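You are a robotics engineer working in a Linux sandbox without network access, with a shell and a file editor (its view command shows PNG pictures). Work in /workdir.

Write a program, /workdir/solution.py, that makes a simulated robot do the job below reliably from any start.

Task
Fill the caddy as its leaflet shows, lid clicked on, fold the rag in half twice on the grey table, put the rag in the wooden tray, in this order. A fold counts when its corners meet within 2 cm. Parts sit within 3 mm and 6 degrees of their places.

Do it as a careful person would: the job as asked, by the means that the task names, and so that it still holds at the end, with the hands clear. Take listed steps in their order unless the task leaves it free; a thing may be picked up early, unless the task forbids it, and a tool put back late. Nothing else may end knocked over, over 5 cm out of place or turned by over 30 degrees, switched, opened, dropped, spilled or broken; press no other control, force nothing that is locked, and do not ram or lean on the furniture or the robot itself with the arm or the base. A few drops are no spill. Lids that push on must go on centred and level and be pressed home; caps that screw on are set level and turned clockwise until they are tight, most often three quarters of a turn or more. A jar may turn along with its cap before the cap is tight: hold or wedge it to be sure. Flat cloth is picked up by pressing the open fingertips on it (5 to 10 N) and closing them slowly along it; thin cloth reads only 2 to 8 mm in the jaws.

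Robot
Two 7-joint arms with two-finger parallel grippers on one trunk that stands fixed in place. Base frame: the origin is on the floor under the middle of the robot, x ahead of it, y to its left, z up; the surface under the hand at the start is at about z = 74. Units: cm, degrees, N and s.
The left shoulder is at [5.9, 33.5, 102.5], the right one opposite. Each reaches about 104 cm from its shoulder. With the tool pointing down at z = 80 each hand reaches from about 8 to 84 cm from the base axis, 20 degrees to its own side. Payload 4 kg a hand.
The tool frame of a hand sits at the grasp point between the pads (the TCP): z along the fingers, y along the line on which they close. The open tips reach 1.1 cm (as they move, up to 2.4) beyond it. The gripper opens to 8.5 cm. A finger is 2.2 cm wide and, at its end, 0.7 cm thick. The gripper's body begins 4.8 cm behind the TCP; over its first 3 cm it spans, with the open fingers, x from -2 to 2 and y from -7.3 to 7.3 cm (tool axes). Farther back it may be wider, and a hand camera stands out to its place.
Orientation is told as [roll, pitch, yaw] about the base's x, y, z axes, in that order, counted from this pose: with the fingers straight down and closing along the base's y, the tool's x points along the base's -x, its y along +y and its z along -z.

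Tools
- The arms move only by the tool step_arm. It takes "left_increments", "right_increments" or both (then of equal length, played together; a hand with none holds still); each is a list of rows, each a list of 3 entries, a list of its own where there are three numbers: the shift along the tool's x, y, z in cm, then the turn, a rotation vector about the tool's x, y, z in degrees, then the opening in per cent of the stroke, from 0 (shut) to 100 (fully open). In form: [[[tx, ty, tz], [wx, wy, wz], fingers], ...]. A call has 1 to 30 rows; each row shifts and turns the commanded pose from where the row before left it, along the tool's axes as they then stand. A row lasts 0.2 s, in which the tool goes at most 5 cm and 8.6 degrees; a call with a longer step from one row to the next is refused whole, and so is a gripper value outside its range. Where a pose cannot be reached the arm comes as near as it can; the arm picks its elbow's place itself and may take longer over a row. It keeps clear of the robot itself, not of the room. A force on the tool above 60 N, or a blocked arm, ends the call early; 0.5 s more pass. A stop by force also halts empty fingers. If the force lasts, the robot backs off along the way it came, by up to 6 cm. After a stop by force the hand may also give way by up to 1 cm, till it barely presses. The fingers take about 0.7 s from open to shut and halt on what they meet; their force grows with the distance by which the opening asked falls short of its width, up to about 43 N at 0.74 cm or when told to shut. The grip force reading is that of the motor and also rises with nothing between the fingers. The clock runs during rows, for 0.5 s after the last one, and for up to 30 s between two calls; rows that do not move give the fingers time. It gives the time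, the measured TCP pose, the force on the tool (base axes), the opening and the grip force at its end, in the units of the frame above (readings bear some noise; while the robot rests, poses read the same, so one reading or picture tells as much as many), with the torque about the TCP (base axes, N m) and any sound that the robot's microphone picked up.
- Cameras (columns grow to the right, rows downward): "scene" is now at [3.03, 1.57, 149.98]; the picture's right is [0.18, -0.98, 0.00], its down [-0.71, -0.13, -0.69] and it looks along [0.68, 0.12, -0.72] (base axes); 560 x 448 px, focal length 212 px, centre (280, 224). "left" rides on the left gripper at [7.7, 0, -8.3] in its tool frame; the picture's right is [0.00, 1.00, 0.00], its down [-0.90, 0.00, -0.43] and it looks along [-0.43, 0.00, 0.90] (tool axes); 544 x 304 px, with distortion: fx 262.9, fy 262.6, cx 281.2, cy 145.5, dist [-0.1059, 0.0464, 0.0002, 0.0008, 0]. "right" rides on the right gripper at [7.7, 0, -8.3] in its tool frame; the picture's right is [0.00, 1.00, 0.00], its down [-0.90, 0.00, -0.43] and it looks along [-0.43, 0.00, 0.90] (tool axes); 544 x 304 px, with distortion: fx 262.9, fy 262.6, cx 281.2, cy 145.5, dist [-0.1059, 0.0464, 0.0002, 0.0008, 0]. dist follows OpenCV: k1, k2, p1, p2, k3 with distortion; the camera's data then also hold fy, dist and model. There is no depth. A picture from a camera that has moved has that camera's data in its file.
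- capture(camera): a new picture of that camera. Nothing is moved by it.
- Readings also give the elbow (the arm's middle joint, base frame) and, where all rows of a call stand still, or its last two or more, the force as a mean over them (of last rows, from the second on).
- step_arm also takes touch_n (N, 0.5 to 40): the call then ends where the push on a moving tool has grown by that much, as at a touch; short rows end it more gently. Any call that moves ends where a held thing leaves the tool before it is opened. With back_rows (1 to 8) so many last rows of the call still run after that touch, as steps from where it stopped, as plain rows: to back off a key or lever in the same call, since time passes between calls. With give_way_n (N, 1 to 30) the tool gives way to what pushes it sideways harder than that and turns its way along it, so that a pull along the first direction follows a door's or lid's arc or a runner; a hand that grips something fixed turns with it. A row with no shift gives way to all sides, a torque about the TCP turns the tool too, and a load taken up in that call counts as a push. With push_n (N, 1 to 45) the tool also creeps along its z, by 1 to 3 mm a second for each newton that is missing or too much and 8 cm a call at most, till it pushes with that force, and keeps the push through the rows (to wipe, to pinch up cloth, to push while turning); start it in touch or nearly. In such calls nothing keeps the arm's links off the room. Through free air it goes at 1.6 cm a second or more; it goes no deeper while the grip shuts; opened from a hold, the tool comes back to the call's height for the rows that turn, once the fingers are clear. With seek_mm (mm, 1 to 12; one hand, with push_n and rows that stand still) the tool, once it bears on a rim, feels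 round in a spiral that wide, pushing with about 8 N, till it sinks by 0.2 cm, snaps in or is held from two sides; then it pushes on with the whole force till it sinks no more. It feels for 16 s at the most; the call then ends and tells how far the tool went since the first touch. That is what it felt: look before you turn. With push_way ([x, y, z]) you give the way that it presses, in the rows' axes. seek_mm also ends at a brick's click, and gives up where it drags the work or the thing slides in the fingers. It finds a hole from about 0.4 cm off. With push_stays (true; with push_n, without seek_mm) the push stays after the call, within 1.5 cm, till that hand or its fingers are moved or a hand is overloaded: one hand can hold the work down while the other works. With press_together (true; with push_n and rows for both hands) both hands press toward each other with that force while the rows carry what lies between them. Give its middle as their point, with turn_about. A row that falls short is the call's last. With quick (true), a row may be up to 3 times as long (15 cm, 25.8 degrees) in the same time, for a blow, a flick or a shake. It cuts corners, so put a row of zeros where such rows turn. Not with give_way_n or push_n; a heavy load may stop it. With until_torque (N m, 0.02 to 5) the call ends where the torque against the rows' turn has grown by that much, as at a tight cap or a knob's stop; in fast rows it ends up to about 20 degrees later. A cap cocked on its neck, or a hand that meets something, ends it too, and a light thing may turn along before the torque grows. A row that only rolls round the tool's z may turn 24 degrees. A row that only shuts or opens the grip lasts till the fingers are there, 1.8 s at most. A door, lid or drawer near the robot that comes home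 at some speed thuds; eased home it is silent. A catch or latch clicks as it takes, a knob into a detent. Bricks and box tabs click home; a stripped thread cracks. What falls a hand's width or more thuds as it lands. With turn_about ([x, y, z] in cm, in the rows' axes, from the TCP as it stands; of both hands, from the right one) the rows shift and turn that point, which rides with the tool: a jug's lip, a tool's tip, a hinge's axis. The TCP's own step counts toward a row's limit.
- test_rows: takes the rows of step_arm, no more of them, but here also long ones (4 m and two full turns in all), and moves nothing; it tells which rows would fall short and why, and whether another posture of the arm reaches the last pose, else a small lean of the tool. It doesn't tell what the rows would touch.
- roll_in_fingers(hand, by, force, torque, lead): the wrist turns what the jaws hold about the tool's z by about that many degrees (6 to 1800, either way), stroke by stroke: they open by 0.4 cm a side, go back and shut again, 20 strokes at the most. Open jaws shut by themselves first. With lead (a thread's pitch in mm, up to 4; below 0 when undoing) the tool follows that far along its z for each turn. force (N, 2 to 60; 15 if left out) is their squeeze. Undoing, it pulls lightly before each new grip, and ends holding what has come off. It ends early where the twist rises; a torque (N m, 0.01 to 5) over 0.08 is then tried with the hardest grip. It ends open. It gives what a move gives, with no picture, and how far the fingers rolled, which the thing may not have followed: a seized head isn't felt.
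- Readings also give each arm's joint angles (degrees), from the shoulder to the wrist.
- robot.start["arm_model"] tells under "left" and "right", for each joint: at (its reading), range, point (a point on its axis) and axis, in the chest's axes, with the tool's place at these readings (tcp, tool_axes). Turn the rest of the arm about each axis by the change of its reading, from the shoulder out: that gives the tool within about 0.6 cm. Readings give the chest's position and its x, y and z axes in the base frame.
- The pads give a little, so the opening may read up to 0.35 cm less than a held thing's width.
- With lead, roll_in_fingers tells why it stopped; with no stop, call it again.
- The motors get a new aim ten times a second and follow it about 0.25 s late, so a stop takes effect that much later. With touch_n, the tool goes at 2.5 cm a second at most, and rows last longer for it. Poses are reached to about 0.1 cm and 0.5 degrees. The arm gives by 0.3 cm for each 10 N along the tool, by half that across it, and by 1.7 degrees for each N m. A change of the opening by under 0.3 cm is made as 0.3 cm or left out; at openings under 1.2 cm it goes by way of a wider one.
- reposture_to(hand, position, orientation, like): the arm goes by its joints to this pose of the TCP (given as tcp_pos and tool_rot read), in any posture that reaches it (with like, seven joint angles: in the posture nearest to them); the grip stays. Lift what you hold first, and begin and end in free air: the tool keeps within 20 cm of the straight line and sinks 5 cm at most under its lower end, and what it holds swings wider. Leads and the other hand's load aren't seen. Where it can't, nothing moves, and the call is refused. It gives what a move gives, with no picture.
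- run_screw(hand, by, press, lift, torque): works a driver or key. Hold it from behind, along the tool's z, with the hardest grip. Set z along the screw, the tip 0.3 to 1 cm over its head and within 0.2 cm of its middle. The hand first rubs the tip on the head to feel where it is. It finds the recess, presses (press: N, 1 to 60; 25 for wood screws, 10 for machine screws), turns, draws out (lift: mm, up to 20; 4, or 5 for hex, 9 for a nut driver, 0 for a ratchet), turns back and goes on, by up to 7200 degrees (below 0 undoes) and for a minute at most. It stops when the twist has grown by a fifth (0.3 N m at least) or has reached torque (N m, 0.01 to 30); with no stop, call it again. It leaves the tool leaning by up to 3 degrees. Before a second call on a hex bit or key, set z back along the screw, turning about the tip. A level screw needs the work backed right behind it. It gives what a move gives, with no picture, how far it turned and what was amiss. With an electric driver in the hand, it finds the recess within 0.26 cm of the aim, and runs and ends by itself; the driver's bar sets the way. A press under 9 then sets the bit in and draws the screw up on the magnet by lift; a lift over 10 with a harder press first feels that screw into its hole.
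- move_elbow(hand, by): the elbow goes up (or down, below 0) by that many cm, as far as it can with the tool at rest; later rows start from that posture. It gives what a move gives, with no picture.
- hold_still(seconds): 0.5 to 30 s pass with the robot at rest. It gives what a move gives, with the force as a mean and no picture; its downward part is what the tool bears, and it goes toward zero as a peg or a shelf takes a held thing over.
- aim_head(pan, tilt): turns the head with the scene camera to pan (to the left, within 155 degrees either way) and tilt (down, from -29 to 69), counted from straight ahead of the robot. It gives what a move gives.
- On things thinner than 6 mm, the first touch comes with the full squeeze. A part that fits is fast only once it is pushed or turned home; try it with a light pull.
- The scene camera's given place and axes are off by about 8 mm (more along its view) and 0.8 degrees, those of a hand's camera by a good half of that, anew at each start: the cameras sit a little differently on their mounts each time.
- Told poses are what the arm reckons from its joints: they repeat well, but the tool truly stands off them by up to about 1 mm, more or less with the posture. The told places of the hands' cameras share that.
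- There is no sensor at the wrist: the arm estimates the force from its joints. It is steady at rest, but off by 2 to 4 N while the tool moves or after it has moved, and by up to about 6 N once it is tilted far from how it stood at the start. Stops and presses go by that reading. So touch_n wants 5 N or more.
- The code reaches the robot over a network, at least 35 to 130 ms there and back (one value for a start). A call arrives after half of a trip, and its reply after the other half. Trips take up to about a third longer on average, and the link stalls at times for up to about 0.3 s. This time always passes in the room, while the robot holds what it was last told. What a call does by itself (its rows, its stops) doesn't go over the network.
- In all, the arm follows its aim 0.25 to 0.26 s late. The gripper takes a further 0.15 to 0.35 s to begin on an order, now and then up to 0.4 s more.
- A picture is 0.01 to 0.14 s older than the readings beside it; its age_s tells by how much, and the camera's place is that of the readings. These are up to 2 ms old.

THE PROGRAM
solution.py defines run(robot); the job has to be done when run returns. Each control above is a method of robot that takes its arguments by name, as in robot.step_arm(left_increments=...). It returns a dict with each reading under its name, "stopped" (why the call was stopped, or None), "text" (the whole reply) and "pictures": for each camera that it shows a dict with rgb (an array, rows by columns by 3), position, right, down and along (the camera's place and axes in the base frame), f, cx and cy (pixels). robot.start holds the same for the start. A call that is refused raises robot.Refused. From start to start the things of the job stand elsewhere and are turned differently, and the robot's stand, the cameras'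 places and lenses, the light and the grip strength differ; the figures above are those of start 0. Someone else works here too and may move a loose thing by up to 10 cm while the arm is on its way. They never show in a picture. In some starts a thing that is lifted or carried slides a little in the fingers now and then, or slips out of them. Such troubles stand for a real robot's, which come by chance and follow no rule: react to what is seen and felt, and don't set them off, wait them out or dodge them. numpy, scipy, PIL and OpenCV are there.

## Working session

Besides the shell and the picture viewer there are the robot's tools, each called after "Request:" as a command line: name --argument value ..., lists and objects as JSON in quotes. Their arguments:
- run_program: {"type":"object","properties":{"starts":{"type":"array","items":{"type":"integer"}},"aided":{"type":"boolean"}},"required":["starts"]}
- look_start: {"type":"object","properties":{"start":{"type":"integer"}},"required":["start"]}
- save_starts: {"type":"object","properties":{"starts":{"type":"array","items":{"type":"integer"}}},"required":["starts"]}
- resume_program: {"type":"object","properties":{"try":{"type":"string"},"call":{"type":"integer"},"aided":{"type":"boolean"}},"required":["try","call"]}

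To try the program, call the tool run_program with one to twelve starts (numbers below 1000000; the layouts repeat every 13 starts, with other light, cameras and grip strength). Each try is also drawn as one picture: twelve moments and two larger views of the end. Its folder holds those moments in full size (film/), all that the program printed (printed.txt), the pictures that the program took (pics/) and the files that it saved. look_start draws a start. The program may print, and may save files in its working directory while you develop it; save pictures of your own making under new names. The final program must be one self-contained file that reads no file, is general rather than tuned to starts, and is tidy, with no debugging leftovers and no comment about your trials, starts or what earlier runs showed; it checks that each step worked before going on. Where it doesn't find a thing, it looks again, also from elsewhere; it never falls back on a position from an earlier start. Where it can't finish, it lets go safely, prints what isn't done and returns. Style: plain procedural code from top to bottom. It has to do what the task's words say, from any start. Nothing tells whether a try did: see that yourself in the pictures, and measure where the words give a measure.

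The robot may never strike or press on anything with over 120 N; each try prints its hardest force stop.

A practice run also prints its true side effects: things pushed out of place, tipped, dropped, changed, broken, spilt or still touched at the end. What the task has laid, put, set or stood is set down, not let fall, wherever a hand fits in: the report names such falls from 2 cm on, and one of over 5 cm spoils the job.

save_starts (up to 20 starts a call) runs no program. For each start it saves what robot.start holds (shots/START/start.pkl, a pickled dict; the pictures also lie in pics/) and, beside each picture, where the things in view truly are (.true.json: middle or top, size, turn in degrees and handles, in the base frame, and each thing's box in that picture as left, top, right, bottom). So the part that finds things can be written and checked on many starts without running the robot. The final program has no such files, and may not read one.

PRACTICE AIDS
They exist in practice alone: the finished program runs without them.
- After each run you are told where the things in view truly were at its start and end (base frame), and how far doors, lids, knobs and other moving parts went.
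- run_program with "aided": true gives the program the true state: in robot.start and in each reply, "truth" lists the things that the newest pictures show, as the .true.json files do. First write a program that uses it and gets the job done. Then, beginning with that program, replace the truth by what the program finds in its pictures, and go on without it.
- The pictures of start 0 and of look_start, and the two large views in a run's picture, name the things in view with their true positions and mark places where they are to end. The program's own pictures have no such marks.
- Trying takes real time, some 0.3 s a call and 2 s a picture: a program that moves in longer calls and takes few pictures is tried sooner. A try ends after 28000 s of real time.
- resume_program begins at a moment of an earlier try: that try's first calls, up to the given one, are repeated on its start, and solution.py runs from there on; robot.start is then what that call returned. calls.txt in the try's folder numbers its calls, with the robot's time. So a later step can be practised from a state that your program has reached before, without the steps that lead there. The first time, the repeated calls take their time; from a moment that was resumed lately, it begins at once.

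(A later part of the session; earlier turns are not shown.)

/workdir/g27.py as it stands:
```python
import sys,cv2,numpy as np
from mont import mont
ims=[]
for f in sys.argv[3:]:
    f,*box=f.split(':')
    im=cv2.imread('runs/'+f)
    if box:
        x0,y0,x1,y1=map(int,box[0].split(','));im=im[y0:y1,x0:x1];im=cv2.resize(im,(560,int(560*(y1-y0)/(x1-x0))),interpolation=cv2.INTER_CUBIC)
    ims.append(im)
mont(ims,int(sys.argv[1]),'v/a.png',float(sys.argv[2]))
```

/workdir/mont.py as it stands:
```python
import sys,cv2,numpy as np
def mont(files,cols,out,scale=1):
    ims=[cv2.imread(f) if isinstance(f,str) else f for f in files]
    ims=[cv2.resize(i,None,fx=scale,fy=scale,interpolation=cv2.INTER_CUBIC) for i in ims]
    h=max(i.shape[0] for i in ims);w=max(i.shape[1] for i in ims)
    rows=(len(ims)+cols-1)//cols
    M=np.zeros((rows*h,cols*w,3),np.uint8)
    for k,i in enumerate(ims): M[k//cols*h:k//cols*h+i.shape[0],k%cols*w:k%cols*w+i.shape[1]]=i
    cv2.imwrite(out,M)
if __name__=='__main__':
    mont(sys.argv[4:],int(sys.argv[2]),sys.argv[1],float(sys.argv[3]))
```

```bash
cd /workdir && cat src/f_rag.py src/z_run.py src/y_debug.py build.py
```

```text
# ---------------------------------------------------------------- finding the rag, the table's edge and the tray

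PARKED = {'left': np.array([22.0, 27, 102]), 'right': np.array([40.0, -42, 108])}
IN_PLACE = np.zeros(6)


def rag_rim(view, centre, half, height=0.1):
    """The rim of the largest broad, blue patch within that square, taken to lie at that height over the table."""
    rgb, grid = from_above(view, centre, half, height)
    blue, blueness = is_colour(rgb, 'blue'), (rgb[..., 2] - rgb[..., 0]) / (rgb[..., 2] + rgb[..., 0] + 20)
    mask = (blue & (blueness > 0.45 * np.percentile(np.r_[blueness[blue], 0], 70))).astype(np.uint8)
    mask &= cv2.dilate(cv2.erode(mask, np.ones((11, 11))), np.ones((21, 21)))
    if mask.sum() * CELL ** 2 < 20:
        raise Trouble('the rag cannot be seen')
    contours = cv2.findContours(mask, cv2.RETR_EXTERNAL, cv2.CHAIN_APPROX_NONE)[0]
    columns, rows = max(contours, key=cv2.contourArea)[:, 0].T
    return grid[rows, columns]


def farthest(rim, way):
    """The point of a rim that lies farthest that way, on the table."""
    return flat(rim[np.argsort(rim @ way)[-3:]].mean(0))


def rectangle(rim):
    """The yaw of the least rectangle round a rim, its sides (ahead and across) and the share of it that is filled."""
    points = rim[:, :2].astype(np.float32)
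    yaw = (cv2.minAreaRect(points)[2] + 45) % 90 - 45
    sides = np.ptp(rim @ about(Z, yaw), axis=0)[:2]
    return yaw, sides, cv2.contourArea(points) / max(sides.prod(), 1)


def corners_of(rim):
    """The corners of a rim: near left, near right, far right, far left."""
    turn = about(Z, rectangle(rim)[0])
    return np.array([farthest(rim, turn @ [x, y, 0]) for x, y in ((-1, 1), (-1, -1), (1, -1), (1, 1))])


def table_edge(view, corners):
    """The x of the table's front edge: where it first gets darker, from the rag toward the robot."""
    rgb, grid = from_above(view, (corners[0] + corners[1]) / 2, 14, 0)
    light = np.where(is_colour(rgb, 'blue'), np.nan, rgb[..., 2])
    rise, xs = np.median(np.nan_to_num(light[:, 2:] - light[:, :-2]), 0), grid[0, 1:-1, 0]
    peak = np.flatnonzero((rise >= 0.5 * rise.max()) & (rise >= np.roll(rise, 1)))[-1]
    near = np.abs(xs - xs[peak]) < 0.5
    return np.average(xs[near], weights=np.abs(rise[near]) + 1e-6)


def find_rag_roughly():
    """Notes the middle of the spread rag, turning the head till it shows whole."""
    for pan, tilt in ((0, 50), (25, 50), (-25, 50), (0, 35), (0, 65)):
        try:
            rim = rag_rim(capture('scene'), [55, 5], 45)
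            if rectangle(rim)[2] > 0.7 and rectangle(rim)[1].min() > 22:
                state['middle'] = corners_of(rim).mean(0)
                return
        except Trouble as trouble:
            print('Looking again:', trouble)
        state['reply'] = state['robot'].aim_head(pan=pan, tilt=tilt)
    raise Trouble('the rag cannot be found')


def look_with_left(target, yaw):
    position, axes = within_reach('left', flat(target), pointing(yaw, 10), CAMERA + 48 * about(Y, -15.5) @ Z)
    move({'left': [(position, axes, STROKE)]})
    return capture('left')


def find_tray(view):
    """Looks for the tray on the left of the rag: in that picture, then with the left hand from several sides."""
    centre = state['middle'] + 35 * Y
    for yaw in (None, 180, 140, 220):
        views = [view if yaw is None else look_with_left(centre, yaw)]
        pose = search(views, 'tray', centre, 18)
        if pose is not None and settle(views, 'tray', pose)[1] > 0.7:
            state['pose']['tray'] = pose
            return
    raise Trouble('the tray cannot be found')


def find_spread_rag():
    """The spread rag's corners and its shape; also notes the table's edge and the tray.

    It is seen from two opposite sides, so that what is left of the right camera's mounting error cancels.
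    Its rim then gives the scene camera's mounting error.
    """
    jaws(['right'], [STROKE] * 3)
    for off_centre in (8, 6, 10):
        views = [look(state['middle'] - off_centre * about(Z, yaw) @ X, yaw, 55) for yaw in (90, 270)]
        rims = [rag_rim(view, state['middle'], 35) for view in views]
        first, second = [corners_of(rim) for rim in rims]
        corners = (first + second) / 2
        state['middle'] = corners.mean(0)
        note('= two', (first - second)[:, :2].ravel(), [table_edge(view, corners) for view in views])  #dbg
        if rectangle(rims[0])[2] > 0.8 and np.abs(first - second).max() < 1.6:
            break
    else:
        raise Trouble('the rag does not lie spread out')
    state['edge'] = np.mean([table_edge(view, corners) for view in views])
    unwind('right', PARKED['right'])
    view, shape = capture('scene'), {'rim': rims[0] + (corners - first).mean(0), 'contrast': (-1, 0, 1)}
    for reach in (12, 6, 3, 2):
        pairs, fix = match(view, shape, IN_PLACE, reach)[0], state['fix']['scene']
        state['fix']['scene'] = fix + solve(lambda s: misses(pairs, IN_PLACE, fix + s), np.full(6, 0.8), reach / 2)
    note_rag('spread', corners, match(view, shape, IN_PLACE, 2)[1])  #dbg
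    find_tray(views[0])
    return corners, shape


def find_corner(near, turn):
    """Where the outermost edges meet at the folded rag's near right corner; turn's x points to its first fold."""
    rim = rag_rim(capture('scene'), near, 8, 0.3)
    across, back, _ = ((rim - farthest(rim, turn @ [-1, 1, 0])) @ turn).T
    end, side = (np.abs(across - 3.25) < 1.75) & (-back < across), (np.abs(back + 3.25) < 1.25) & (-back > across)
    if not (end.any() and side.any()):
        raise Trouble('the corner of the rag cannot be seen')
    return turn @ [(rim[side] @ turn[:, 0]).mean(), (rim[end] @ turn[:, 1]).mean(), TABLE]


# ---------------------------------------------------------------- holding the rag

OVERHANG = 3.0      # how far corners are laid out over the table's edge
SCOOP_AT = 1.65     # how far off that edge the right hand takes them
SCOOP_IN = 1.6      # and how far in from their side
LOOSE = 2.4         # the opening that lets cloth go


def at_tips(hand, point, axes, opening=0):
    """A goal for move, given by the place of the shut fingertips."""
    return (*within_reach(hand, point, axes), opening)


def tips(hand):
    position, axes = tool(hand)
    return position + axes @ SHUT_TIPS


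def sideways(lean):
    """Axes for the right hand, leaned so that its fingers point left and close one over the other."""
    return about(X, lean) @ pointing(180)


def on_pad(point, axes, opening, asked=None):
    """A goal for move that has the lower finger's tip at that point while the jaws stand at that opening."""
    upward = axes[:, 1] * np.sign(axes[2, 1])
    return point - tip_length(opening) * axes[:, 2] + upward * opening / 2, axes, opening if asked is None else asked


def has_cloth(hand):
    return 0.1 < width(hand) < 1.5


def hover_on_cloth(points, axes, opening, height):
    """Brings open fingertips to that height over points of the rag."""
    paths = {}
    for hand in points:
        low = points[hand] - axes[hand][:, 2] * tip_length(opening) + 1.1 * np.linalg.norm(axes[hand][:2, 2]) * Z
        paths[hand] = [(low + above * Z, axes[hand], opening) for above in (12, height)]
    move(paths)


def pinch(hand, path, **options):
    """Plays a path that shuts the jaws on cloth, then shuts them fully; tells whether they hold some."""
    try:
        move({hand: path}, **options)
    except Released as stop:
        print('While pinching:', stop)
    jaws([hand], [0] * 3)
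    return has_cloth(hand)


def scoop(corner, turn):
    """Takes corners that hang over the table's edge, with one finger under them; gives the hand's lean."""
    for _ in range(3):
        point, lean = np.array([state['edge'] - SCOOP_AT, corner[1] + SCOOP_IN, TABLE]), 45
        while stretch('right', point - 0.5 * Y - sideways(lean) @ SHUT_TIPS, sideways(lean)) < 24.6 and lean > 30:
            lean -= 1
        way_in = [((-0.5, -5, 12), 20), ((-0.5, -4.5, 5), 28), ((-0.3, -4.5, 2), lean - 13), ((-0.2, -4, -3), lean - 9),
                  ((0, -0.5, -3), lean), ((0, -0.5, -1), lean), ((0, 0, 0), lean)]
        openings = [8, 7, 6, 5, 4, 3, 2.3, 1.6, 1, 0.5, 0, 0]
        goals = [(point + [10, -10, 22], pointing(180), openings[0])]
        goals += [on_pad(point + offset, sideways(angle), openings[0]) for offset, angle in way_in]
        move({'right': goals[:3]})
        move({'right': goals[3:5]}, step=1.5)
        move({'right': goals[5:]}, step=1)
        if pinch('right', [on_pad(point, sideways(lean), *pair) for pair in zip(openings, openings[1:])]):
            return lean
        move({'right': [on_pad(point, sideways(lean), *pair) for pair in zip(openings[:0:-1], openings[-2::-1])]})
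        move({'right': goals[::-1]}, step=1.5)
        corner = find_corner(corner, turn)
        note('= SEEK scoop again', corner)  #dbg
    raise Trouble('the jaws miss the corners of the rag')


def carry_rag(stance, stations, step):
    """Leads both hands through the goals that stance gives for each station, and checks that they still hold."""
    goals = [stance(*station) for station in stations]
    move({hand: [goal[hand] for goal in goals] for hand in HANDS}, step)
    if not all(has_cloth(hand) for hand in HANDS):
        raise Trouble('the rag has slipped out')


def let_go(back, rises):
    """Opens both hands and draws the right hand's lower finger out from under the cloth."""
    point, axes, (left, left_axes) = tips('right'), tool('right')[1], tool('left')
    openings = [0, 0.8, 1.6, LOOSE, LOOSE, LOOSE]
    move({'right': [on_pad(point, axes, now, asked) for now, asked in zip(openings, openings[1:])],
          'left': [(left, left_axes, LOOSE)] * 5})
    move({'right': [on_pad(point + back * out + rise * Z, axes, LOOSE) for out, rise in zip((2.5, 4.5), rises)],
          'left': [(left + rise * Z, left_axes, LOOSE) for rise in (2, 5)]}, step=0.8)


# ---------------------------------------------------------------- folding the rag

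FIRST_YAW, SECOND_YAW = 75, 88      # the way from the rag's free sides to its first fold, as each fold is laid
FIRST_TURN, SECOND_TURN = about(Z, FIRST_YAW), about(Z, SECOND_YAW)
ACROSS, AHEAD = SECOND_TURN @ X, SECOND_TURN @ -Y
NEARER = 0.2                        # how much nearer than its seen middle the rag is pinched, to hang even
TAIL_AT = 4.2                       # how far from the table's edge the doubled rag's tail is drawn


def pinch_sides():
    """Pinches the middles of the spread rag's left and right sides; gives its corners and the two holds."""
    for _ in range(4):
        corners, shape = find_spread_rag()
        ahead = unit(corners[2:].sum(0) - corners[:2].sum(0))
        points = {'left': (corners[0] + corners[3]) / 2 - 2.3 * np.cross(Z, ahead) - NEARER * ahead,
                  'right': (corners[1] + corners[2]) / 2 + 3 * np.cross(Z, ahead) - NEARER * ahead}
        yaws = {'left': bearing(ahead) + 90, 'right': bearing(ahead) + 270}
        for hand, y in zip(HANDS, (20, -22)):
            unwind(hand, np.array([45.0, y, 100]), yaws[hand])
        axes = {hand: pointing(yaws[hand]) for hand in HANDS}
        hover_on_cloth(points, axes, 4.5, 1)
        still_there = match(capture('scene'), shape, IN_PLACE, 2)[1]
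        note('= still there', still_there)  #dbg
        if still_there > 0.35:
            jaws(HANDS, [4.5] * 4, push_n=7)
            jaws(HANDS, np.r_[np.linspace(4.5, 0, 12), 0, 0], push_n=7)
            if all(has_cloth(hand) for hand in HANDS):
                return corners, points, axes
            jaws(HANDS, np.linspace(0.5, 4.5, 12), push_n=3)
        move({hand: [(tool(hand)[0] + 15 * Z, axes[hand], 4.5)] for hand in HANDS})
        unwind('left', PARKED['left'])
    raise Trouble('the rag cannot be pinched')


def fold_once():
    """Lifts the rag by its middle line, so that it hangs doubled, and draws it flat over the table's edge.

    It ends pointing away from the robot, with its left corners over the edge and the left hand still on the fold.
    """
    corners, points, axes = pinch_sides()
    ahead = unit(corners[2:].sum(0) - corners[:2].sum(0))
    depth, breadth = np.linalg.norm(corners[3] - corners[0]), np.linalg.norm(corners[1] - corners[0])
    middle, yaw, edge = corners.mean(0) - NEARER * ahead, bearing(ahead), state['edge']
    corner = np.array([edge - OVERHANG, min(5, middle[1] + 8), TABLE])
    x, y, _ = end = corner + FIRST_TURN @ [depth / 2 - 1.5, -breadth / 2, 0]

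    def stance(x, y, height, heading, lean):
        swing = about(Z, heading - yaw)
        leans = {'left': about(np.cross(Z, ahead), lean), 'right': np.eye(3)}
        return {hand: at_tips(hand, [x, y, TABLE + height] + swing @ (points[hand] - middle),
                              swing @ leans[hand] @ axes[hand]) for hand in HANDS}

    carry_rag(stance, [(middle[0] - 4, middle[1], 9, yaw, 0), (edge - 2.7, y - 9, depth / 2 + 1, 0, 0)], 3)
    peek('hang', np.eye(3), np.r_[edge, 0, TABLE])  #dbg
    carry_rag(stance, [(edge - 2.7, y - 9, 11, 0, 0), (edge + 7, y - 9, 9, 0.3 * FIRST_YAW, 0),
                       (edge + 13, y - 7.5, 7.5, 0.7 * FIRST_YAW, 4.5),
                       (*(end - 4 * FIRST_TURN @ X)[:2], 4.5, FIRST_YAW, 10.5), (x, y, 1.2, FIRST_YAW, 15)], 2)
    jaws(['right'], [LOOSE] * 3)
    shift('right', 3 * Z, step=1)
    shift('right', np.array([-6, -8, 12]))
    seen = find_corner(corner, FIRST_TURN)
    note_fold('once', FIRST_TURN, seen, corner)  #dbg
    if np.linalg.norm(seen - corner) > 3:
        raise Trouble('the first fold has come out askew')
    state['corner'], state['quarter'] = seen, np.array([breadth, depth]) / 2


def check_folded(near):
    """Checks with the head, or else the left hand, that the rag there is a quarter of its size; gives its corners."""
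    for yaw in (None, 180, 150):
        try:
            rim = rag_rim(capture('scene') if yaw is None else look_with_left(near, yaw), near, 18, 0.6)
        except Trouble as trouble:
            print('Looking again:', trouble)
            continue
        _, sides, filled = rectangle(rim)
        note_fold('FOLD', SECOND_TURN, corners_of(rim)[1], near - [9, 7.5, 0], rectangle(rim))  #dbg
        if np.abs(sides - state['quarter'] - 0.3).max() < 1.5 and filled > 0.8:
            return corners_of(rim)
    raise Trouble('the folds have come out uneven')


def fold_again():
    """Lifts the doubled rag by its near end, draws its tail onto the table and lays the held end on the tail's end."""
    lean = scoop(state['corner'], FIRST_TURN)
    origin = np.array([state['edge'], min(state['corner'][1] - 1, state['pose']['tray'][1] - 32), TABLE])
    apart = about(Z, SECOND_YAW - FIRST_YAW) @ (flat(tips('left')) - flat(tips('right'))) - 0.4 * ACROSS
    out = max(-10, BENCH + 0.5 - state['edge'])

    def stance(forward, aside, height, lean, left_lean, left_rise, pitch=0, yaw=SECOND_YAW):
        point = origin + forward * AHEAD + aside * ACROSS + height * Z
        left_axes = about(Z, yaw) @ about(X, -left_lean) @ about(Y, 12) @ pointing(90)
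        return {'right': at_tips('right', point, about(Y, pitch) @ sideways(lean)),
                'left': at_tips('left', point + about(Z, yaw - SECOND_YAW) @ apart + left_rise * Z, left_axes)}

    forward, aside = (tips('right') - origin) @ AHEAD, (tips('right') - origin) @ ACROSS
    carry_rag(stance, [(forward, aside, 3, lean, 0, 0, 0, FIRST_YAW),
                       (forward + 1, aside, 14, 40, 5, 0.4, 5, FIRST_YAW),
                       (-2, 0, 30, 30, 10, 0.4, 15), (out, 0, 36, 30, 10, 0.4, 20)], 3)
    wait(1)
    peek('top', SECOND_TURN, origin)  #dbg
    carry_rag(stance, [(out, 0, 22, 30, 10, 0.4, 20)], 2.5)
    peek('low', SECOND_TURN, origin)  #dbg
    carry_rag(stance, [(1, 0, 18, 30, 5, 0.4, 12), (11, 0, 15, 30, 0, 0.4, 4), (23.5, 0, 15, 30, 0, 0.4)], 2.5)
    note('= X elbow', state['reply']['right_elbow'], state['reply']['left_elbow'])  #dbg
    if state['reply']['right_elbow'][1] > -18:
        state['reply'] = state['robot'].move_elbow(hand='right', by=20)
    tail = find_corner(origin + TAIL_AT * AHEAD, SECOND_TURN)
    note_fold('tail', SECOND_TURN, tail, origin)  #dbg
    beyond_jaws = state['edge'] - SCOOP_AT - state['corner'][0]
    forward = TAIL_AT + 0.7 * ((tail - origin) @ AHEAD - TAIL_AT) + 0.45 * beyond_jaws - 0.55
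    aside = 0.85 * (tail - origin) @ ACROSS + SCOOP_IN + 1.25
    carry_rag(stance, [(forward + 14.5, 0.2 * aside, 14.2, 33, 0, 0), (forward + 10, 0.5 * aside, 11.8, 37, 2, 0),
                       (forward + 6, 0.8 * aside, 7.8, 40, 4, 0.3), (forward + 3.2, aside, 3.5, lean, 5, 0.8)], 1.5)
    carry_rag(stance, [(forward + 1.7, aside, 1.9, lean, 5, 1.2), (forward + 0.8, aside, 1.6, lean, 5, 1.2),
                       (forward + 0.8, aside, 1.2, lean, 5, 0.8)], 0.7)
    let_go(-Y, (0.3, 3))
    move({'right': [at_tips('right', tips('right') + [8, -8, 14], pointing(180), LOOSE)],
          'left': [(tool('left')[0] + [8, 0, 14], pointing(90 + SECOND_YAW), LOOSE)]})
    unwind('right', PARKED['right'])
    state['folded'] = check_folded(tail + np.r_[state['quarter'] / 2, 0])


# ---------------------------------------------------------------- putting the rag in the tray

def slide_to_edge():
    """Presses on the folded rag and slides it till its corners hang over the table's edge; gives their place."""
    corner, axes = state['folded'][1], pointing(90 + SECOND_YAW)
    y = min(state['corner'][1] - 0.5, state['pose']['tray'][1] - 29)
    goal = np.array([state['edge'] - OVERHANG - 0.2, y, TABLE])
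    for _ in range(3):
        point = np.r_[max(corner[0] + 5, state['edge'] + 2.5), corner[1] + 6.5, TABLE]
        move({'left': [(point + height * Z, axes, 7.7) for height in (10, 2.3)]})
        jaws(['left'], [7.7] * 10, push_n=5)
        try:
            shift('left', goal - corner, step=0.6, push_n=5)
        except Released as stop:
            print('While sliding:', stop)
        shift('left', 14 * Z)
        corner = find_corner(goal, SECOND_TURN) + 0.2 * AHEAD + 0.5 * ACROSS
        note_fold('slid', SECOND_TURN, corner, goal)  #dbg
        if np.all(np.abs(corner - goal)[:2] < [1.1, 2]):
            return np.r_[goal[0], corner[1:]]
    raise Trouble("the rag does not slide to the table's edge")


def pinch_fold(point, axes):
    """Gathers the folded rag's far fold into the left jaws, against a finger that stays where it is."""
    for _ in range(3):
        hover_on_cloth({'left': point}, {'left': axes}, 5, 1.5)
        jaws(['left'], [5] * 8, push_n=6)
        path = [(tool('left')[0] - AHEAD * (5 - opening) / 2, axes, opening - 0.4)
                for opening in np.r_[np.linspace(5, 0.6, 12), 0.6, 0.6]]
        if pinch('left', path, push_n=6):
            return
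        point = point - AHEAD
    raise Trouble('the jaws miss the fold of the rag')


def check_in_tray():
    """Checks with the left hand's camera that the rag lies within the tray's walls, still a quarter of its size."""
    for yaw in (180, 150, 210):
        view = look_with_left(state['pose']['tray'], yaw)
        measure(view, 'tray')
        tray = state['pose']['tray']
        rim = (rag_rim(view, tray, 22, 1.2) - tray[:3]) @ about(Z, tray[5])
        note_fold('TRAY', SECOND_TURN, tray[:3], tray[:3], rectangle(rim), rim.min(0)[:2], rim.max(0)[:2])  #dbg
        inside = np.all(np.abs(rim[:, :2]) < SHAPES['tray']['pieces'][0].max(0)[:2])
        if inside and np.abs(np.sort(rectangle(rim)[1]) - np.sort(state['quarter'])).max() < 3.5:
            return
    raise Trouble('the rag does not lie folded in the tray')


def put_in_tray():
    """Carries the folded rag by its corners and by its far fold, and draws it down into the tray."""
    corner, length = slide_to_edge(), np.linalg.norm(state['folded'][2] - state['folded'][1])
    point, axes = corner + (length - 1) * AHEAD + 2.6 * ACROSS, about(AHEAD, -8) @ pointing(180 + SECOND_YAW)
    move({'left': [(point + 10 * ACROSS + 20 * Z, pointing(180 + SECOND_YAW), 5)]})
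    lean = scoop(corner + 0.3 * Y, SECOND_TURN)
    pinch_fold(point, axes)
    start = flat(tips('right'))
    apart = flat(tips('left')) - start - 0.8 * AHEAD

    def stance(point, height, lean, left_lean):
        return {'right': at_tips('right', point + height * Z, sideways(lean)),
                'left': at_tips('left', point + height * Z + apart, about(X, left_lean) @ axes)}

    carry_rag(stance, [(start, 3, lean, 0), (start + [2, 5, 0], 10, 45, 5), (start + [6, 9, 0], 19, 40, 10)], 2.5)
    measure(capture('scene'), 'tray', 0.3)
    note_fold('lifted', SECOND_TURN, corner, corner)  #dbg
    goal = flat(state['pose']['tray']) - 7.4 * AHEAD - 3.9 * ACROSS
    carry_rag(stance, [(goal + 13.4 * ACROSS, 19, 55, 20), (goal + 13.4 * ACROSS, 14, 60, 20),
                       (goal + 10 * ACROSS, 10, 55, 20), (goal + 4 * ACROSS, 5, 45, 15), (goal, 1.7, 35, 10)], 2)
    let_go(-0.7 * unit(tool('right')[1][:, 2] * [1, 1, 0]), (1.5, 5))
    move({'right': [at_tips('right', tips('right') + [0, -17, 13], sideways(20), LOOSE)],
          'left': [(tool('left')[0] + 14 * Z, tool('left')[1], LOOSE)]})
    unwind('right', PARKED['right'])
    check_in_tray()


# ---------------------------------------------------------------- the job

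def park():
    for hand in HANDS:
        unwind(hand, PARKED[hand])


def draw_clear(hands):
    """Lifts these hands off the table with their jaws open, and parks them."""
    for hand in hands:
        above = np.r_[tips(hand)[:2], max(tips(hand)[2], TABLE + 16)]
        move({hand: [at_tips(hand, above, tool(hand)[1], max(state['opening'][hand], LOOSE))]}, step=2)
        unwind(hand, PARKED[hand])


def let_go_safely():
    """Sets down on the table whatever the hands hold, and draws them clear."""
    holders = [hand for hand in HANDS if has_cloth(hand) and state['opening'][hand] == 0]
    if is_holding():
        lower_and_open()
    elif holders:
        draw_clear(set(HANDS) - set(holders))
        by = state['middle'] - np.mean([flat(tips(hand)) for hand in holders], 0)
        way = [12 * Z, by + 12 * Z, by + 3 * Z]
        move({hand: [at_tips(hand, flat(tips(hand)) + offset, tool(hand)[1]) for offset in way]
              for hand in holders}, step=2)
        jaws(holders, [LOOSE] * 4)
    draw_clear(HANDS)


def run(robot):
    """Does the job; if a step fails for whatever reason, it lets go and tells what is not done."""
    state.update(robot=robot, reply=robot.start, opening={hand: STROKE for hand in HANDS}, tint={}, pose={},
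                 fix={camera: np.zeros(6) for camera in HANDS + ('scene',)}, seated=[], taken=None, snapped=False)
    note('== start', os.getcwd().split('start')[-1])  #dbg
    to_do = ['filling the caddy', 'the first fold', 'the second fold', 'putting the rag in the tray']
    try:
        park()
        find_rag_roughly()
        for step in (fill_caddy, fold_once, fold_again, put_in_tray):
            step()
            if len(to_do) == 4: note_end()  #dbg
            print('Done:', to_do.pop(0))
        park()
    except Exception as trouble:
        note('!! CRASH', __import__('traceback').format_exc().replace('\n', ' | ')[-700:]) if not isinstance(trouble, (Trouble, robot.Refused)) else 0  #dbg
        note('!! GAVE UP', trouble)  #dbg
        capture('scene')  #dbg
        print(f'Stopped: {trouble}. Not done:', ', '.join(to_do or ['parking the hands']))
        try:
            let_go_safely()
        except (Trouble, robot.Refused) as further:
            print('The hands could not be drawn clear:', further)
import builtins, pickle, os
np.set_printoptions(precision=2, suppress=True, linewidth=200)
NAMES={'caddy':'paste caddy','jar':'paste jar','lid':'jar lid','damper':'sponge damper','brush':'round brush','tray':'wooden tray'}
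DBG={'n':0,'T':{}}
def note(*a):
    with open('log.txt','a') as f: builtins.print(*a,file=f)
def note_call(rows,options):
    r=state['reply'];ex=[l[:140] for l in r['text'].split('\n') if l and not l.startswith(('clock','left_','right_','chest','head pan','left joints','right joints','stops so'))]
    s=f"  t={r['clock']} {options or ''}"
    for h in rows: s+=f" | {h[0]} {r[h+'_tcp_pos']} {r[h+'_tool_rot']} F{r[h+'_wrist_force']} w{r[h+'_width']} J{np.round(r[h+'_joint angles']).astype(int).tolist()}"
    bad=(r['stopped'] and ('touch_n' not in options or 'left the' in r['stopped'])) or 'out of reach' in r['text']
    note(('!!' if bad else '')+s.replace(', ',' '),r['stopped'] or '',ex or '')
def note_picture(camera,r):
    import sys
    r={**state['reply'],**r};DBG['n']+=1;f=sys._getframe(2);tag=f.f_code.co_name
    if tag=='look': tag=f.f_back.f_code.co_name
    DBG['now']={t['name']:t for t in r.get('truth',[])};DBG['T'].update(DBG['now'])
    pickle.dump((r['pictures'][camera],{**{k:v for k,v in r.items() if k!='pictures'},'fix':dict(state['fix']),'pose':{k:v.copy() for k,v in state['pose'].items()}}),open(f"snap_{DBG['n']:02d}_{tag}.pkl",'wb'))
    note(f"  picture {DBG['n']} {tag}")
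def note_fit(name,pose,share,tag,guess=None):
    t=DBG['now'].get(NAMES[name]);e=''
    if t and 'centre' in t:
        tp=np.array([*t['centre'][:2],t['centre'][2]-t['size'][2]/2,0,0,t['yaw']+90*(name=='tray')]);d=pose-tp;R=pointing(attitude('right',*tool('right'))[3])*[1,1,-1]
        e=f"err {R.T@d[:3]} {wrap(d[5]):.1f}"+(f" TILT {t['tilt']}" if t['tilt']>2 and name!='brush' else '')
        if guess is not None: e+=f" slip {R.T@(tp-guess)[:3]}"
    note(f"= fit {DBG['n']} {name} {tag or ''} {share:.2f} {e}")
def note_end():
    T=DBG['T']
    if 'paste caddy' not in T: return
    c=T['paste caddy'];o='= END'
    for n in PARTS:
        t=T.get(NAMES[n])
        if t: o+=f" {n} {about(Z,-c['yaw'])@(np.array(t['centre'])-c['centre']+[0,0,1.4-t['size'][2]/2])-PARTS[n]['place']}"+(f" {wrap(t['yaw']-c['yaw'])}" if n in KEYED else '')
    note(o)


def note_tipped(name,found,score):
    t=DBG['now'].get(NAMES[name])
    if found is None or t is None: return note('= tipped',name,found,t)
    note(f"= tipped {DBG['n']} {name} {score:.2f} err {found[0]-t['centre']} tilt {np.degrees(np.arccos(found[1][2])):.0f} at {bearing(found[1]):.0f} true {t['tilt']} {t['yaw']} {t.get('foot_top_z')}")
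def note_rag(tag,c,*more):
    t=DBG['T'].get('rag');tb=DBG['T'].get('grey table')
    if tb and 'top' not in tb: tb={'top':tb['centre']}
    note('= '+tag,*more,*([] if t is None else ['err',str((c-t['own_corners'])[:,:2].ravel().round(1)),'edge %.2f'%(state['edge']-tb['top'][0]+30)]))
def note_fold(tag,turn,seen,plan,*more):
    t=DBG['now'].get('rag');B=np.array([turn@-Y,turn@X]);f=lambda v:str((B@v).round(1));o=f'= {tag} w {width("left")} {width("right")}'+(f' seen {f(seen-plan)}' if tag not in('TRAY','lifted') else '')
    if t:
        c=np.array(t['own_corners']);g=max(np.linalg.norm(c[i]-c[j]) for i in range(4) for j in range(4))
        m={'once':c[[0,3]],'tail':c[[1,2]]}.get(tag,c).mean(0)
        o+=f' true {f(m-plan)} 03 {f(c[0]-c[3])} 12 {f(c[1]-c[2])}'
        if tag not in('once','tail'): o+=f' top {f((c[0]+c[3]-c[1]-c[2])/2)} MAX {g:.1f} h {t["top_z"]}'
    note(o,*[np.hstack(m).round(2) for m in more])
def peek(tag,turn,origin): pass
import sys,glob,re
final='final' in sys.argv
fs=[f for f in sorted(glob.glob('/workdir/src/*.py')) if not(final and 'debug' in f)]
s=''.join(open(f).read() for f in fs)
if final: s=''.join(l for l in s.splitlines(True) if not l.rstrip().endswith('#dbg'))
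else:
    for a in sys.argv[1:]: s+='\n'+open(a).read()
    s+='''
_run=run
def run(robot):
    import traceback
    try: _run(robot)
    except Exception as e:
        note('!! CRASH',traceback.format_exc().replace('\\n',' | ')[-700:]);builtins.print('CRASH',repr(e)[:100])
def print(*a): a[0]=='Done:' or note('= PRINT',*a)
'''
open('/workdir/solution.py','w').write(s.rstrip()+'\n');print(len(s.splitlines()),'lines')
```

```bash
cd /workdir && cp solution.py final_v2.py && python3 g27.py 3 1 054_start107/pics/{071,074,079,083,097,101,104,108,121,125,128,132}_right.png; cat lc.sh; cat mock2.py | head -80; ls *.py
```

```text
#!/bin/bash
for d in $(ls -d runs/$1_start* | sort -t t -k3 -n); do grep -hE '^(== |= (two|spread|still|PRINT|END|SEEK|once|tail|FOLD|slid|lifted|TRAY|fit [0-9]* tray|tipped|stand|X)|!!)' $d/log.txt | sed 's/np.float64//g; s/  */ /g; s/\[ /[/g' | cut -c1-${2:-220}; done
# dry run with perception replaced by the start's truth, to reach every line
import sys,os,random
exec(open('/workdir/mock.py').read().split('for k in sys.argv')[0])
for k in sys.argv[1:]:
    d=f'/tmp/mock_start{k}';os.makedirs(d,exist_ok=True);os.chdir(d);random.seed(int(k))
    if os.path.exists('log.txt'): os.remove('log.txt')
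    m=M(int(k));G={};exec(open('/workdir/solution.py').read(),G);T={t['name']:t for t in m.truth};st=G['state']
    def tp(n):
        t=T[G['NAMES'][n]]
        if n=='tray': return np.r_[t['top'][:2],74,0,0,0]
        return np.array([*t['centre'][:2],t['centre'][2]-t['size'][2]/2,0,0,t['yaw']],float)
    G['search']=lambda v,n,c,h:tp(n);G['calibrate']=lambda v:True
    G['settle']=lambda v,n,p:(p.copy(),1 if len(v)<3 else random.choice([0,1]));G['fit']=lambda v,s,p,f,r=0:(p.copy(),1)
    G['width']=lambda h:st['opening'][h]+((1.5 if st['opening'][h]>.6 else .9) if random.random()>.03 else 0)
    f=G['find_tipped'];G['find_tipped']=lambda v,n,p:(f(v,n,p),(tp(n)[:3]+[0,0,2.5],np.array(random.choice([[0,0,1.],[.6,.8,0]]))))[1]
    G['read_label']=lambda s=None:True
    rr=G['rag_rim'];sc=None
    def rag_rim(v,c,h,z=.1):
        sc=G['develop'](m.start['pictures']['scene'],'scene');r=rr(sc,[55,5],45)
        if h>20: return r
        pass
        r=(r-r.mean(0))*[.6,.42,1]
        return r+np.array([c[0],c[1],74])+(np.array([9,7.5,0]) if h<10 else 0)
    re_=G['rectangle'];G['rectangle']=lambda r:(*re_(r)[:2],.9)
    te=G['table_edge'];G['table_edge']=lambda v,c:(te(G['develop'](m.start['pictures']['scene'],'scene'),c),T['grey table']['top'][0]-30)[1]
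    G['rag_rim']=rag_rim;G['has_cloth']=lambda h:True
    ma=G['match'];G['match']=lambda *a:(ma(*a)[0],1)
    o=m.step_arm
    def sa(**kw):
        r=o(**kw);r['text']='heard: snap';return r
    m.step_arm=sa;G['run'](m);print('mock ok',k,m.r['clock'],st['seated']);os.system("grep -E '^(!!|= PRINT|= stand|= TRAY)' log.txt | cut -c1-700 | tail -8")
build.py
cad1.py
cl2.py
cl3.py
cl4.py
cl5.py
cl6.py
cl7.py
cl8.py
cl9.py
cloth.py
col.py
ed.py
final_v1.py
final_v2.py
g10.py
g11.py
g12.py
g13.py
g14.py
g15.py
g16.py
g17.py
g18.py
g19.py
g2.py
g20.py
g21.py
g22.py
g23.py
g24.py
g25.py
g26.py
g27.py
g28.py
g29.py
g3.py
g30.py
g31.py
g32.py
g33.py
g34.py
g35.py
g4.py
g5.py
g6.py
g7.py
g8.py
g9.py
geo.py
grid.py
kin.py
lib0.py
lib1.py
lib2.py
main.py
mock.py
mock2.py
mont.py
pm.py
rel.py
score.py
sm.py
solution.py
t1.py
t2.py
t3.py
vis0.py
x1.py
x2.py
x3.py
x4.py
x5.py
x6.py
x7.py
x8.py
```

View /workdir/v/a.png

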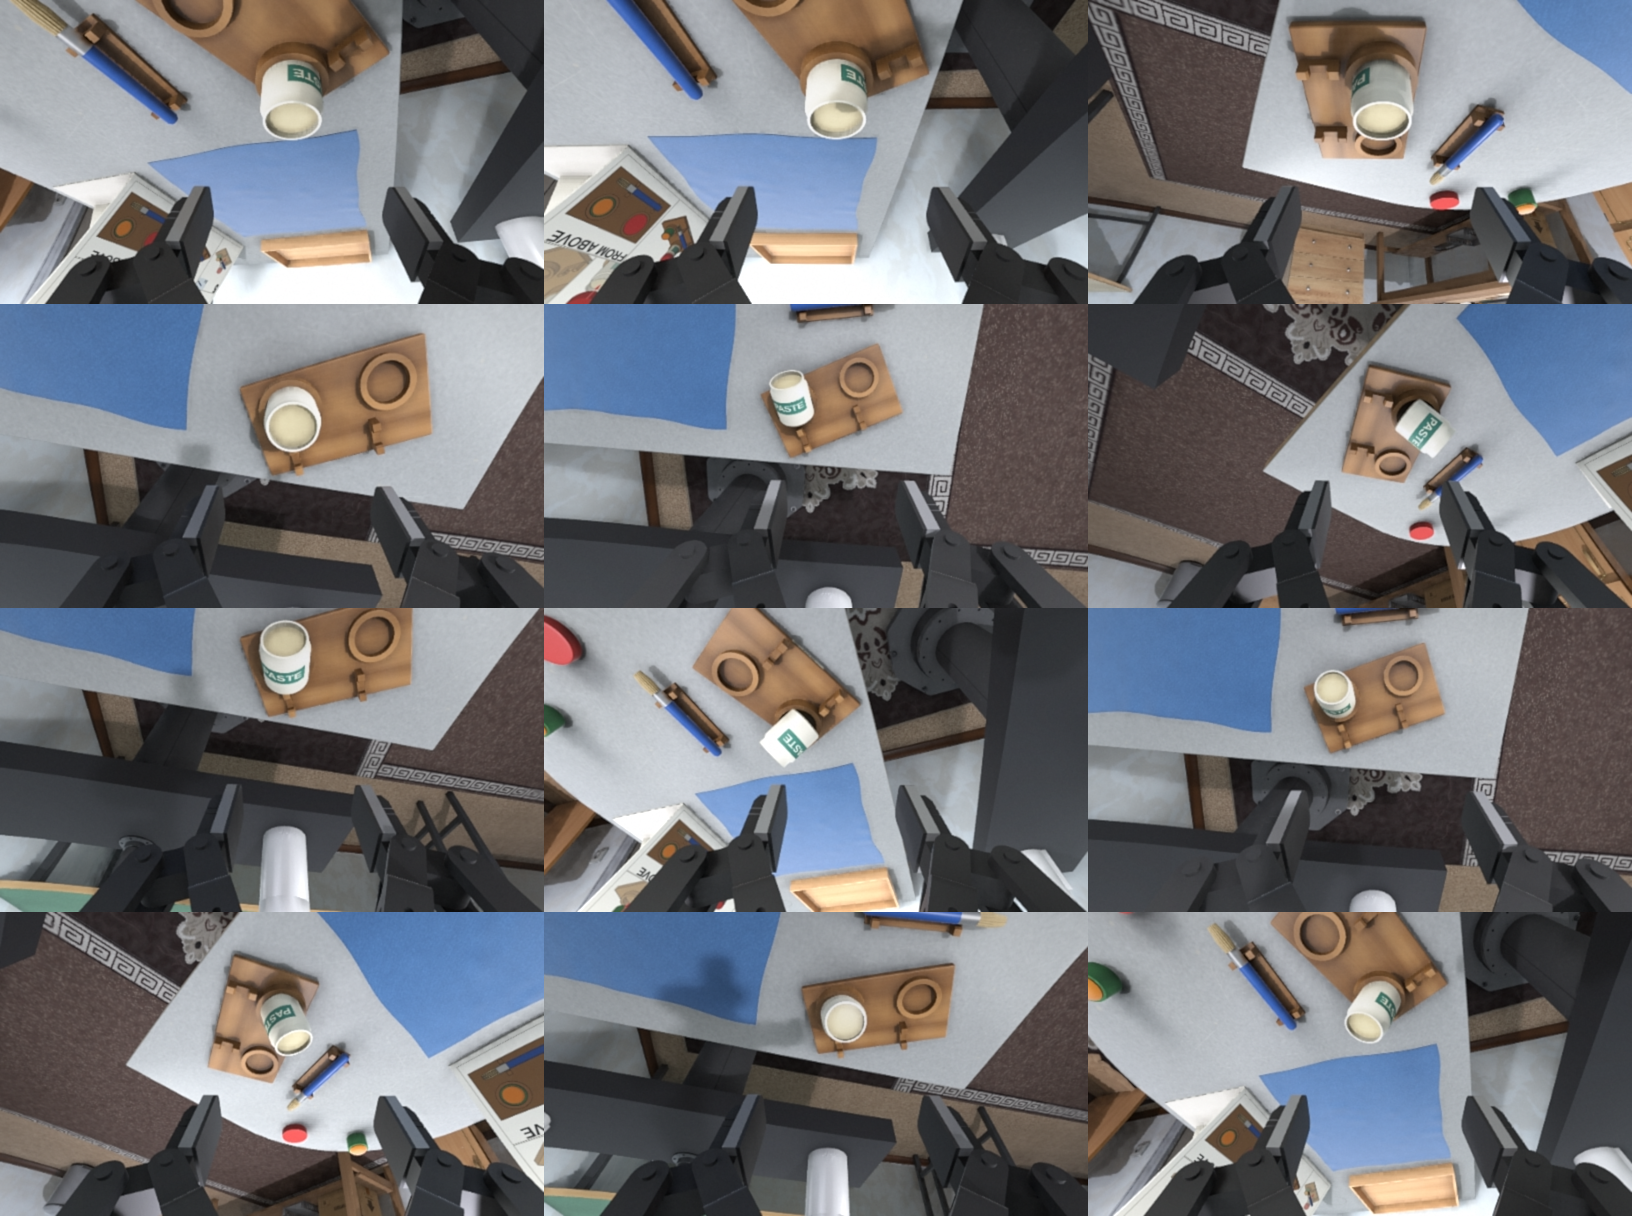

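```bash
cd /workdir && python3 g27.py 3 1 054_start107/pics/{028,033,037,046,054,061,066,071,074,079,083,135}_right.png; sed -n 18,60p runs/054_start107/calls.txt | tr '\n' ';'; cat x8.py; cat x2.py
```

```text
18 39.3 s hold_still;19 39.3 s capture;20 45.3 s step_arm;21 46.4 s hold_still;22 46.4 s capture;23 53.0 s step_arm;24 53.9 s step_arm;25 55.0 s hold_still;26 55.0 s capture;27 57.9 s step_arm;28 58.9 s hold_still;29 58.9 s capture;30 59.9 s step_arm;31 62.2 s step_arm;32 64.7 s step_arm;33 65.8 s step_arm;34 70.0 s step_arm;35 71.0 s hold_still;36 71.1 s capture;37 72.5 s step_arm;38 73.2 s step_arm;39 75.1 s step_arm;40 76.2 s step_arm;41 77.2 s step_arm;42 78.2 s hold_still;43 78.3 s capture;44 83.0 s step_arm;45 84.5 s step_arm;46 85.7 s step_arm;47 86.8 s step_arm;48 87.9 s hold_still;49 87.9 s capture;50 94.5 s step_arm;51 95.8 s step_arm;52 96.8 s hold_still;53 96.8 s capture;54 103.4 s step_arm;55 105.4 s step_arm;56 106.4 s hold_still;57 106.5 s capture;58 107.6 s step_arm;59 108.7 s hold_still;60 108.7 s capture;def run(robot):
    r=pickle.load(open('/workdir/runs/043_start86/snap_40_find_caddy_again.pkl','rb'))[1];r0=pickle.load(open('/workdir/runs/043_start86/snap_07_look.pkl' if 0 else sorted(__import__('glob').glob('/workdir/runs/043_start86/snap_07*'))[0],'rb'))
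    state.update(robot=robot, reply=robot.start, opening={'left':STROKE,'right':6}, tint={}, pose=r['pose'], fix=r['fix'], seated=['jar'], taken=None, snapped=False, middle=np.array([56.3,2.5,74]),home=r0[1]['pose'])
    develop(r0[0],'right');note('== start')
    for _ in range(4):
        try:
            find_caddy_again();recover('lid');note('= recovered');break
        except Trouble as t: note('!! trouble',t);put_back('lid')
    capture('scene')
_carry=carry;DONE=set()
def carry(name,position,axes,foot):
    k=int(os.getcwd().split('start')[-1]);rng=np.random.default_rng(k+len(name))
    if k>=64 and name not in DONE and name!='brush' and (name!='lid' or k%2):
        DONE.add(name);p,R=tool('right');g=state['opening']['right'];yaw=attitude('right',p,R)[3]
        q=p+rng.uniform(.3,1)*(place_of(name)[:3]-p)*(1 if name=='jar' else .7);q[2]=p[2]+(4 if name=='jar' else 8)
        move({'right':[(np.r_[p[:2],q[2]],R,g),(q,R,g)]})
        q[2]=p[2]+4
        move({'right':[(q,pointing(easy_yaw('right',q)+rng.uniform(-60,60),50 if name!='lid' else 10),g)]})
        jaws(['right'],[8]*3);state['opening']['right']=8
        raise Trouble('test drop')
    return _carry(name,position,axes,foot)
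```

View /workdir/v/a.png

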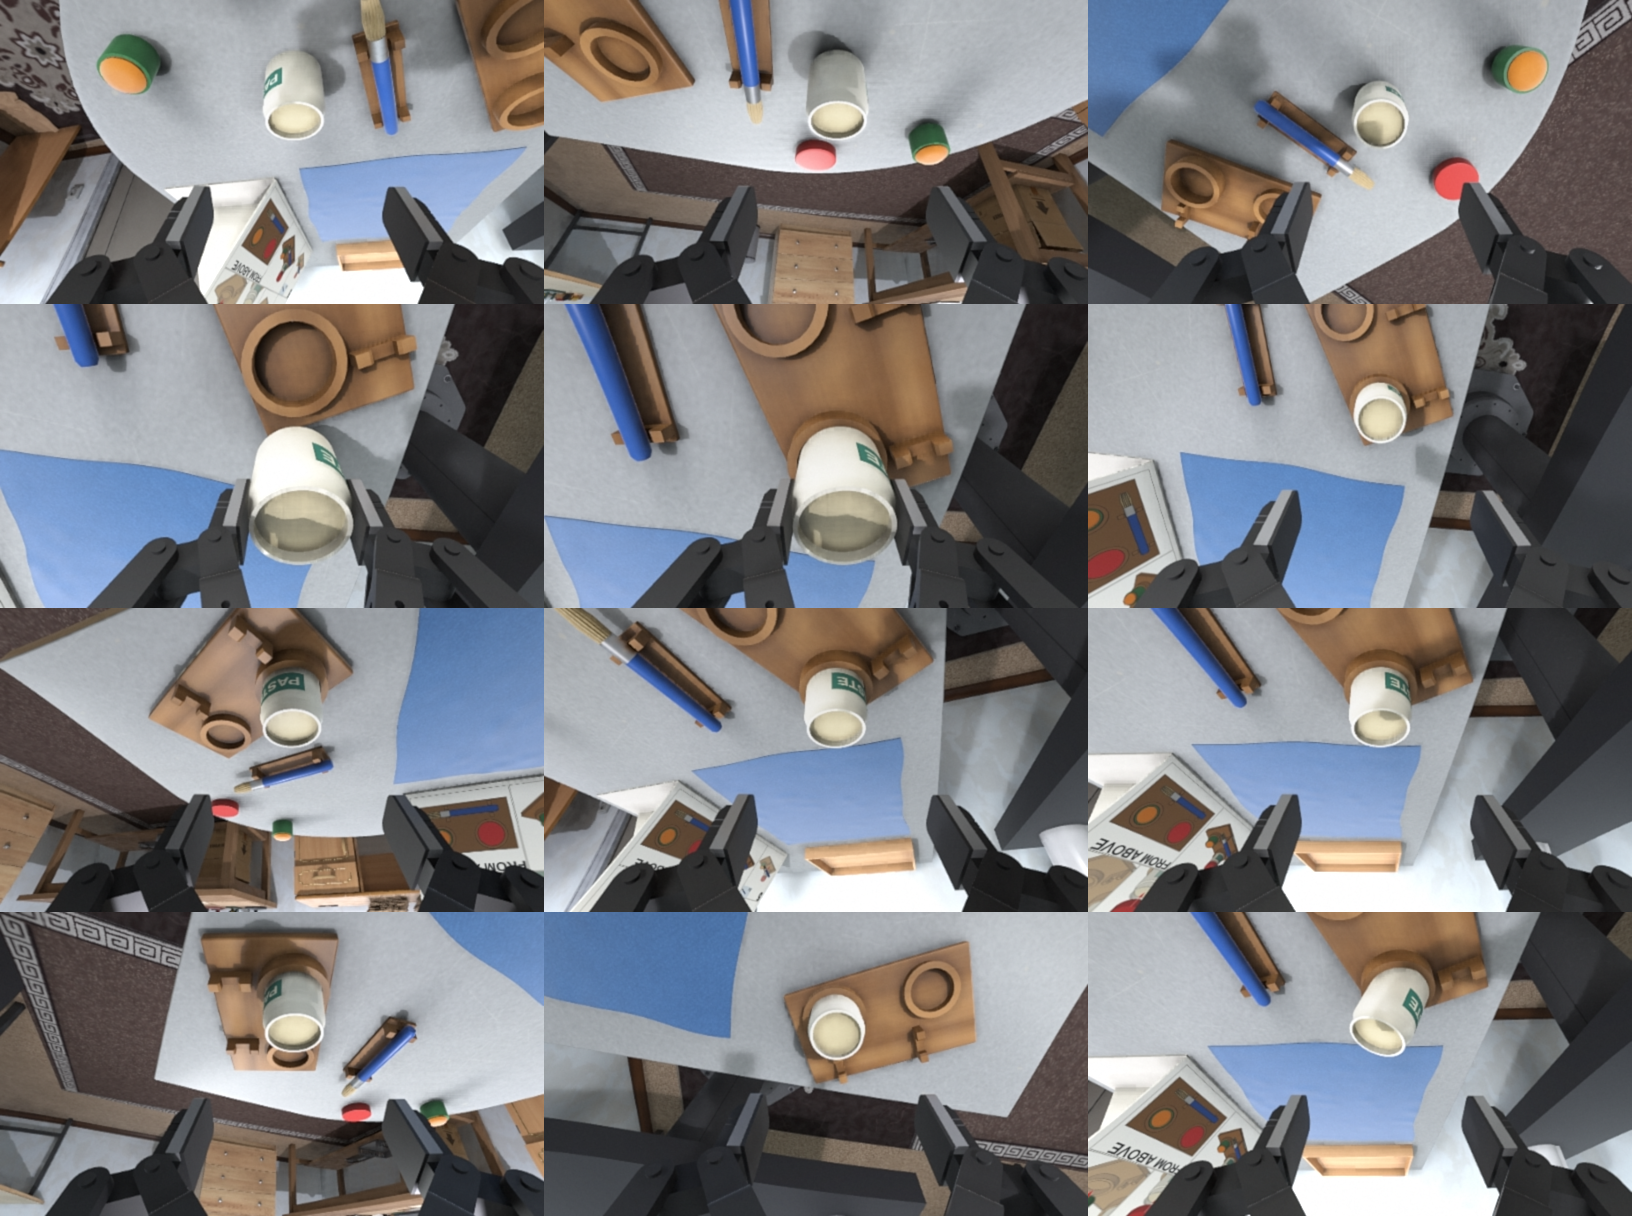

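```bash
cd /workdir && for s in 215 217 216; do grep -E '= fit [0-9]+ (jar|caddy|lid|damper|brush)|PRINT|calib' runs/051_start$s/log.txt | head -14; ls runs/051_start$s | grep snap | head -14 | tr '\n' ' '; echo; done; cat g35.py; cat sm.py; cat ed.py
```

```text
import glob,re,sys,numpy as np
np.set_printoptions(precision=2,suppress=True,linewidth=200)
f=lambda s:np.array(s.split(),float)
D=[]
for d in sorted(sum([glob.glob(f'runs/{r}_start*') for r in sys.argv[1:]],[])):
    log=open(d+'/log.txt').read();g={}
    for tag in('once','tail','FOLD','TRAY'):
        m=re.search(r"= "+tag+r" .*",log)
        if m: g[tag]={k:f(v) for k,v in re.findall(r"(seen|true|03|12|top) \[(.*?)\]",m[0])}
    if len(g)<4 or abs(g['once']['12'][1])>1.2: continue
    D.append(g)
print(len(D))
for ax in(0,1):
  for tgt in('FOLD','TRAY'):
    y=np.array([g[tgt]['top'][ax] for g in D]);A=np.array([[g['once']['seen'][ax],g['tail']['seen'][ax],1] for g in D])
    for cols in([2],[0,2],[1,2],[0,1,2]):
        c=np.linalg.lstsq(A[:,cols],y,rcond=None)[0];r=y-A[:,cols]@c;print(ax,tgt,cols,c,'sd %.2f min %.2f max %.2f'%(r.std(),r.min(),r.max()))
import sys,glob,pickle,cv2
from mont import mont
ims=[]
for a in sys.argv[4:]:
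    r,s,idx=a.split(':')
    for i in idx.split(','):
        f=glob.glob(f'runs/{r}_start{s}/snap_{int(i):02d}_*.pkl')[0]
        im=pickle.load(open(f,'rb'))[0]['rgb'][...,::-1].copy();cv2.putText(im,f.split('snap_')[1][:-4],(5,16),0,.5,(0,0,255),1);ims.append(im)
mont(ims,int(sys.argv[2]),'v/'+sys.argv[1]+'.png',float(sys.argv[3]))
def sub(f,a,b,n=1):
    f='/workdir/src/'+f;s=open(f).read();assert s.count(a)>=1,(f,a);open(f,'w').write(s.replace(a,b) if n==0 else s.replace(a,b,n))
def between(f,a,b,new):
    f='/workdir/src/'+f;s=open(f).read();i=s.index(a);j=s.index(b,i+1) if b else len(s);open(f,'w').write(s[:i]+new+s[j:])grep: runs/051_start215/log.txt: No such file or directory
ls: cannot access 'runs/051_start215': No such file or directory
grep: runs/051_start217/log.txt: No such file or directory
ls: cannot access 'runs/051_start217': No such file or directory
grep: runs/051_start216/log.txt: No such file or directory
ls: cannot access 'runs/051_start216': No such file or directory
```

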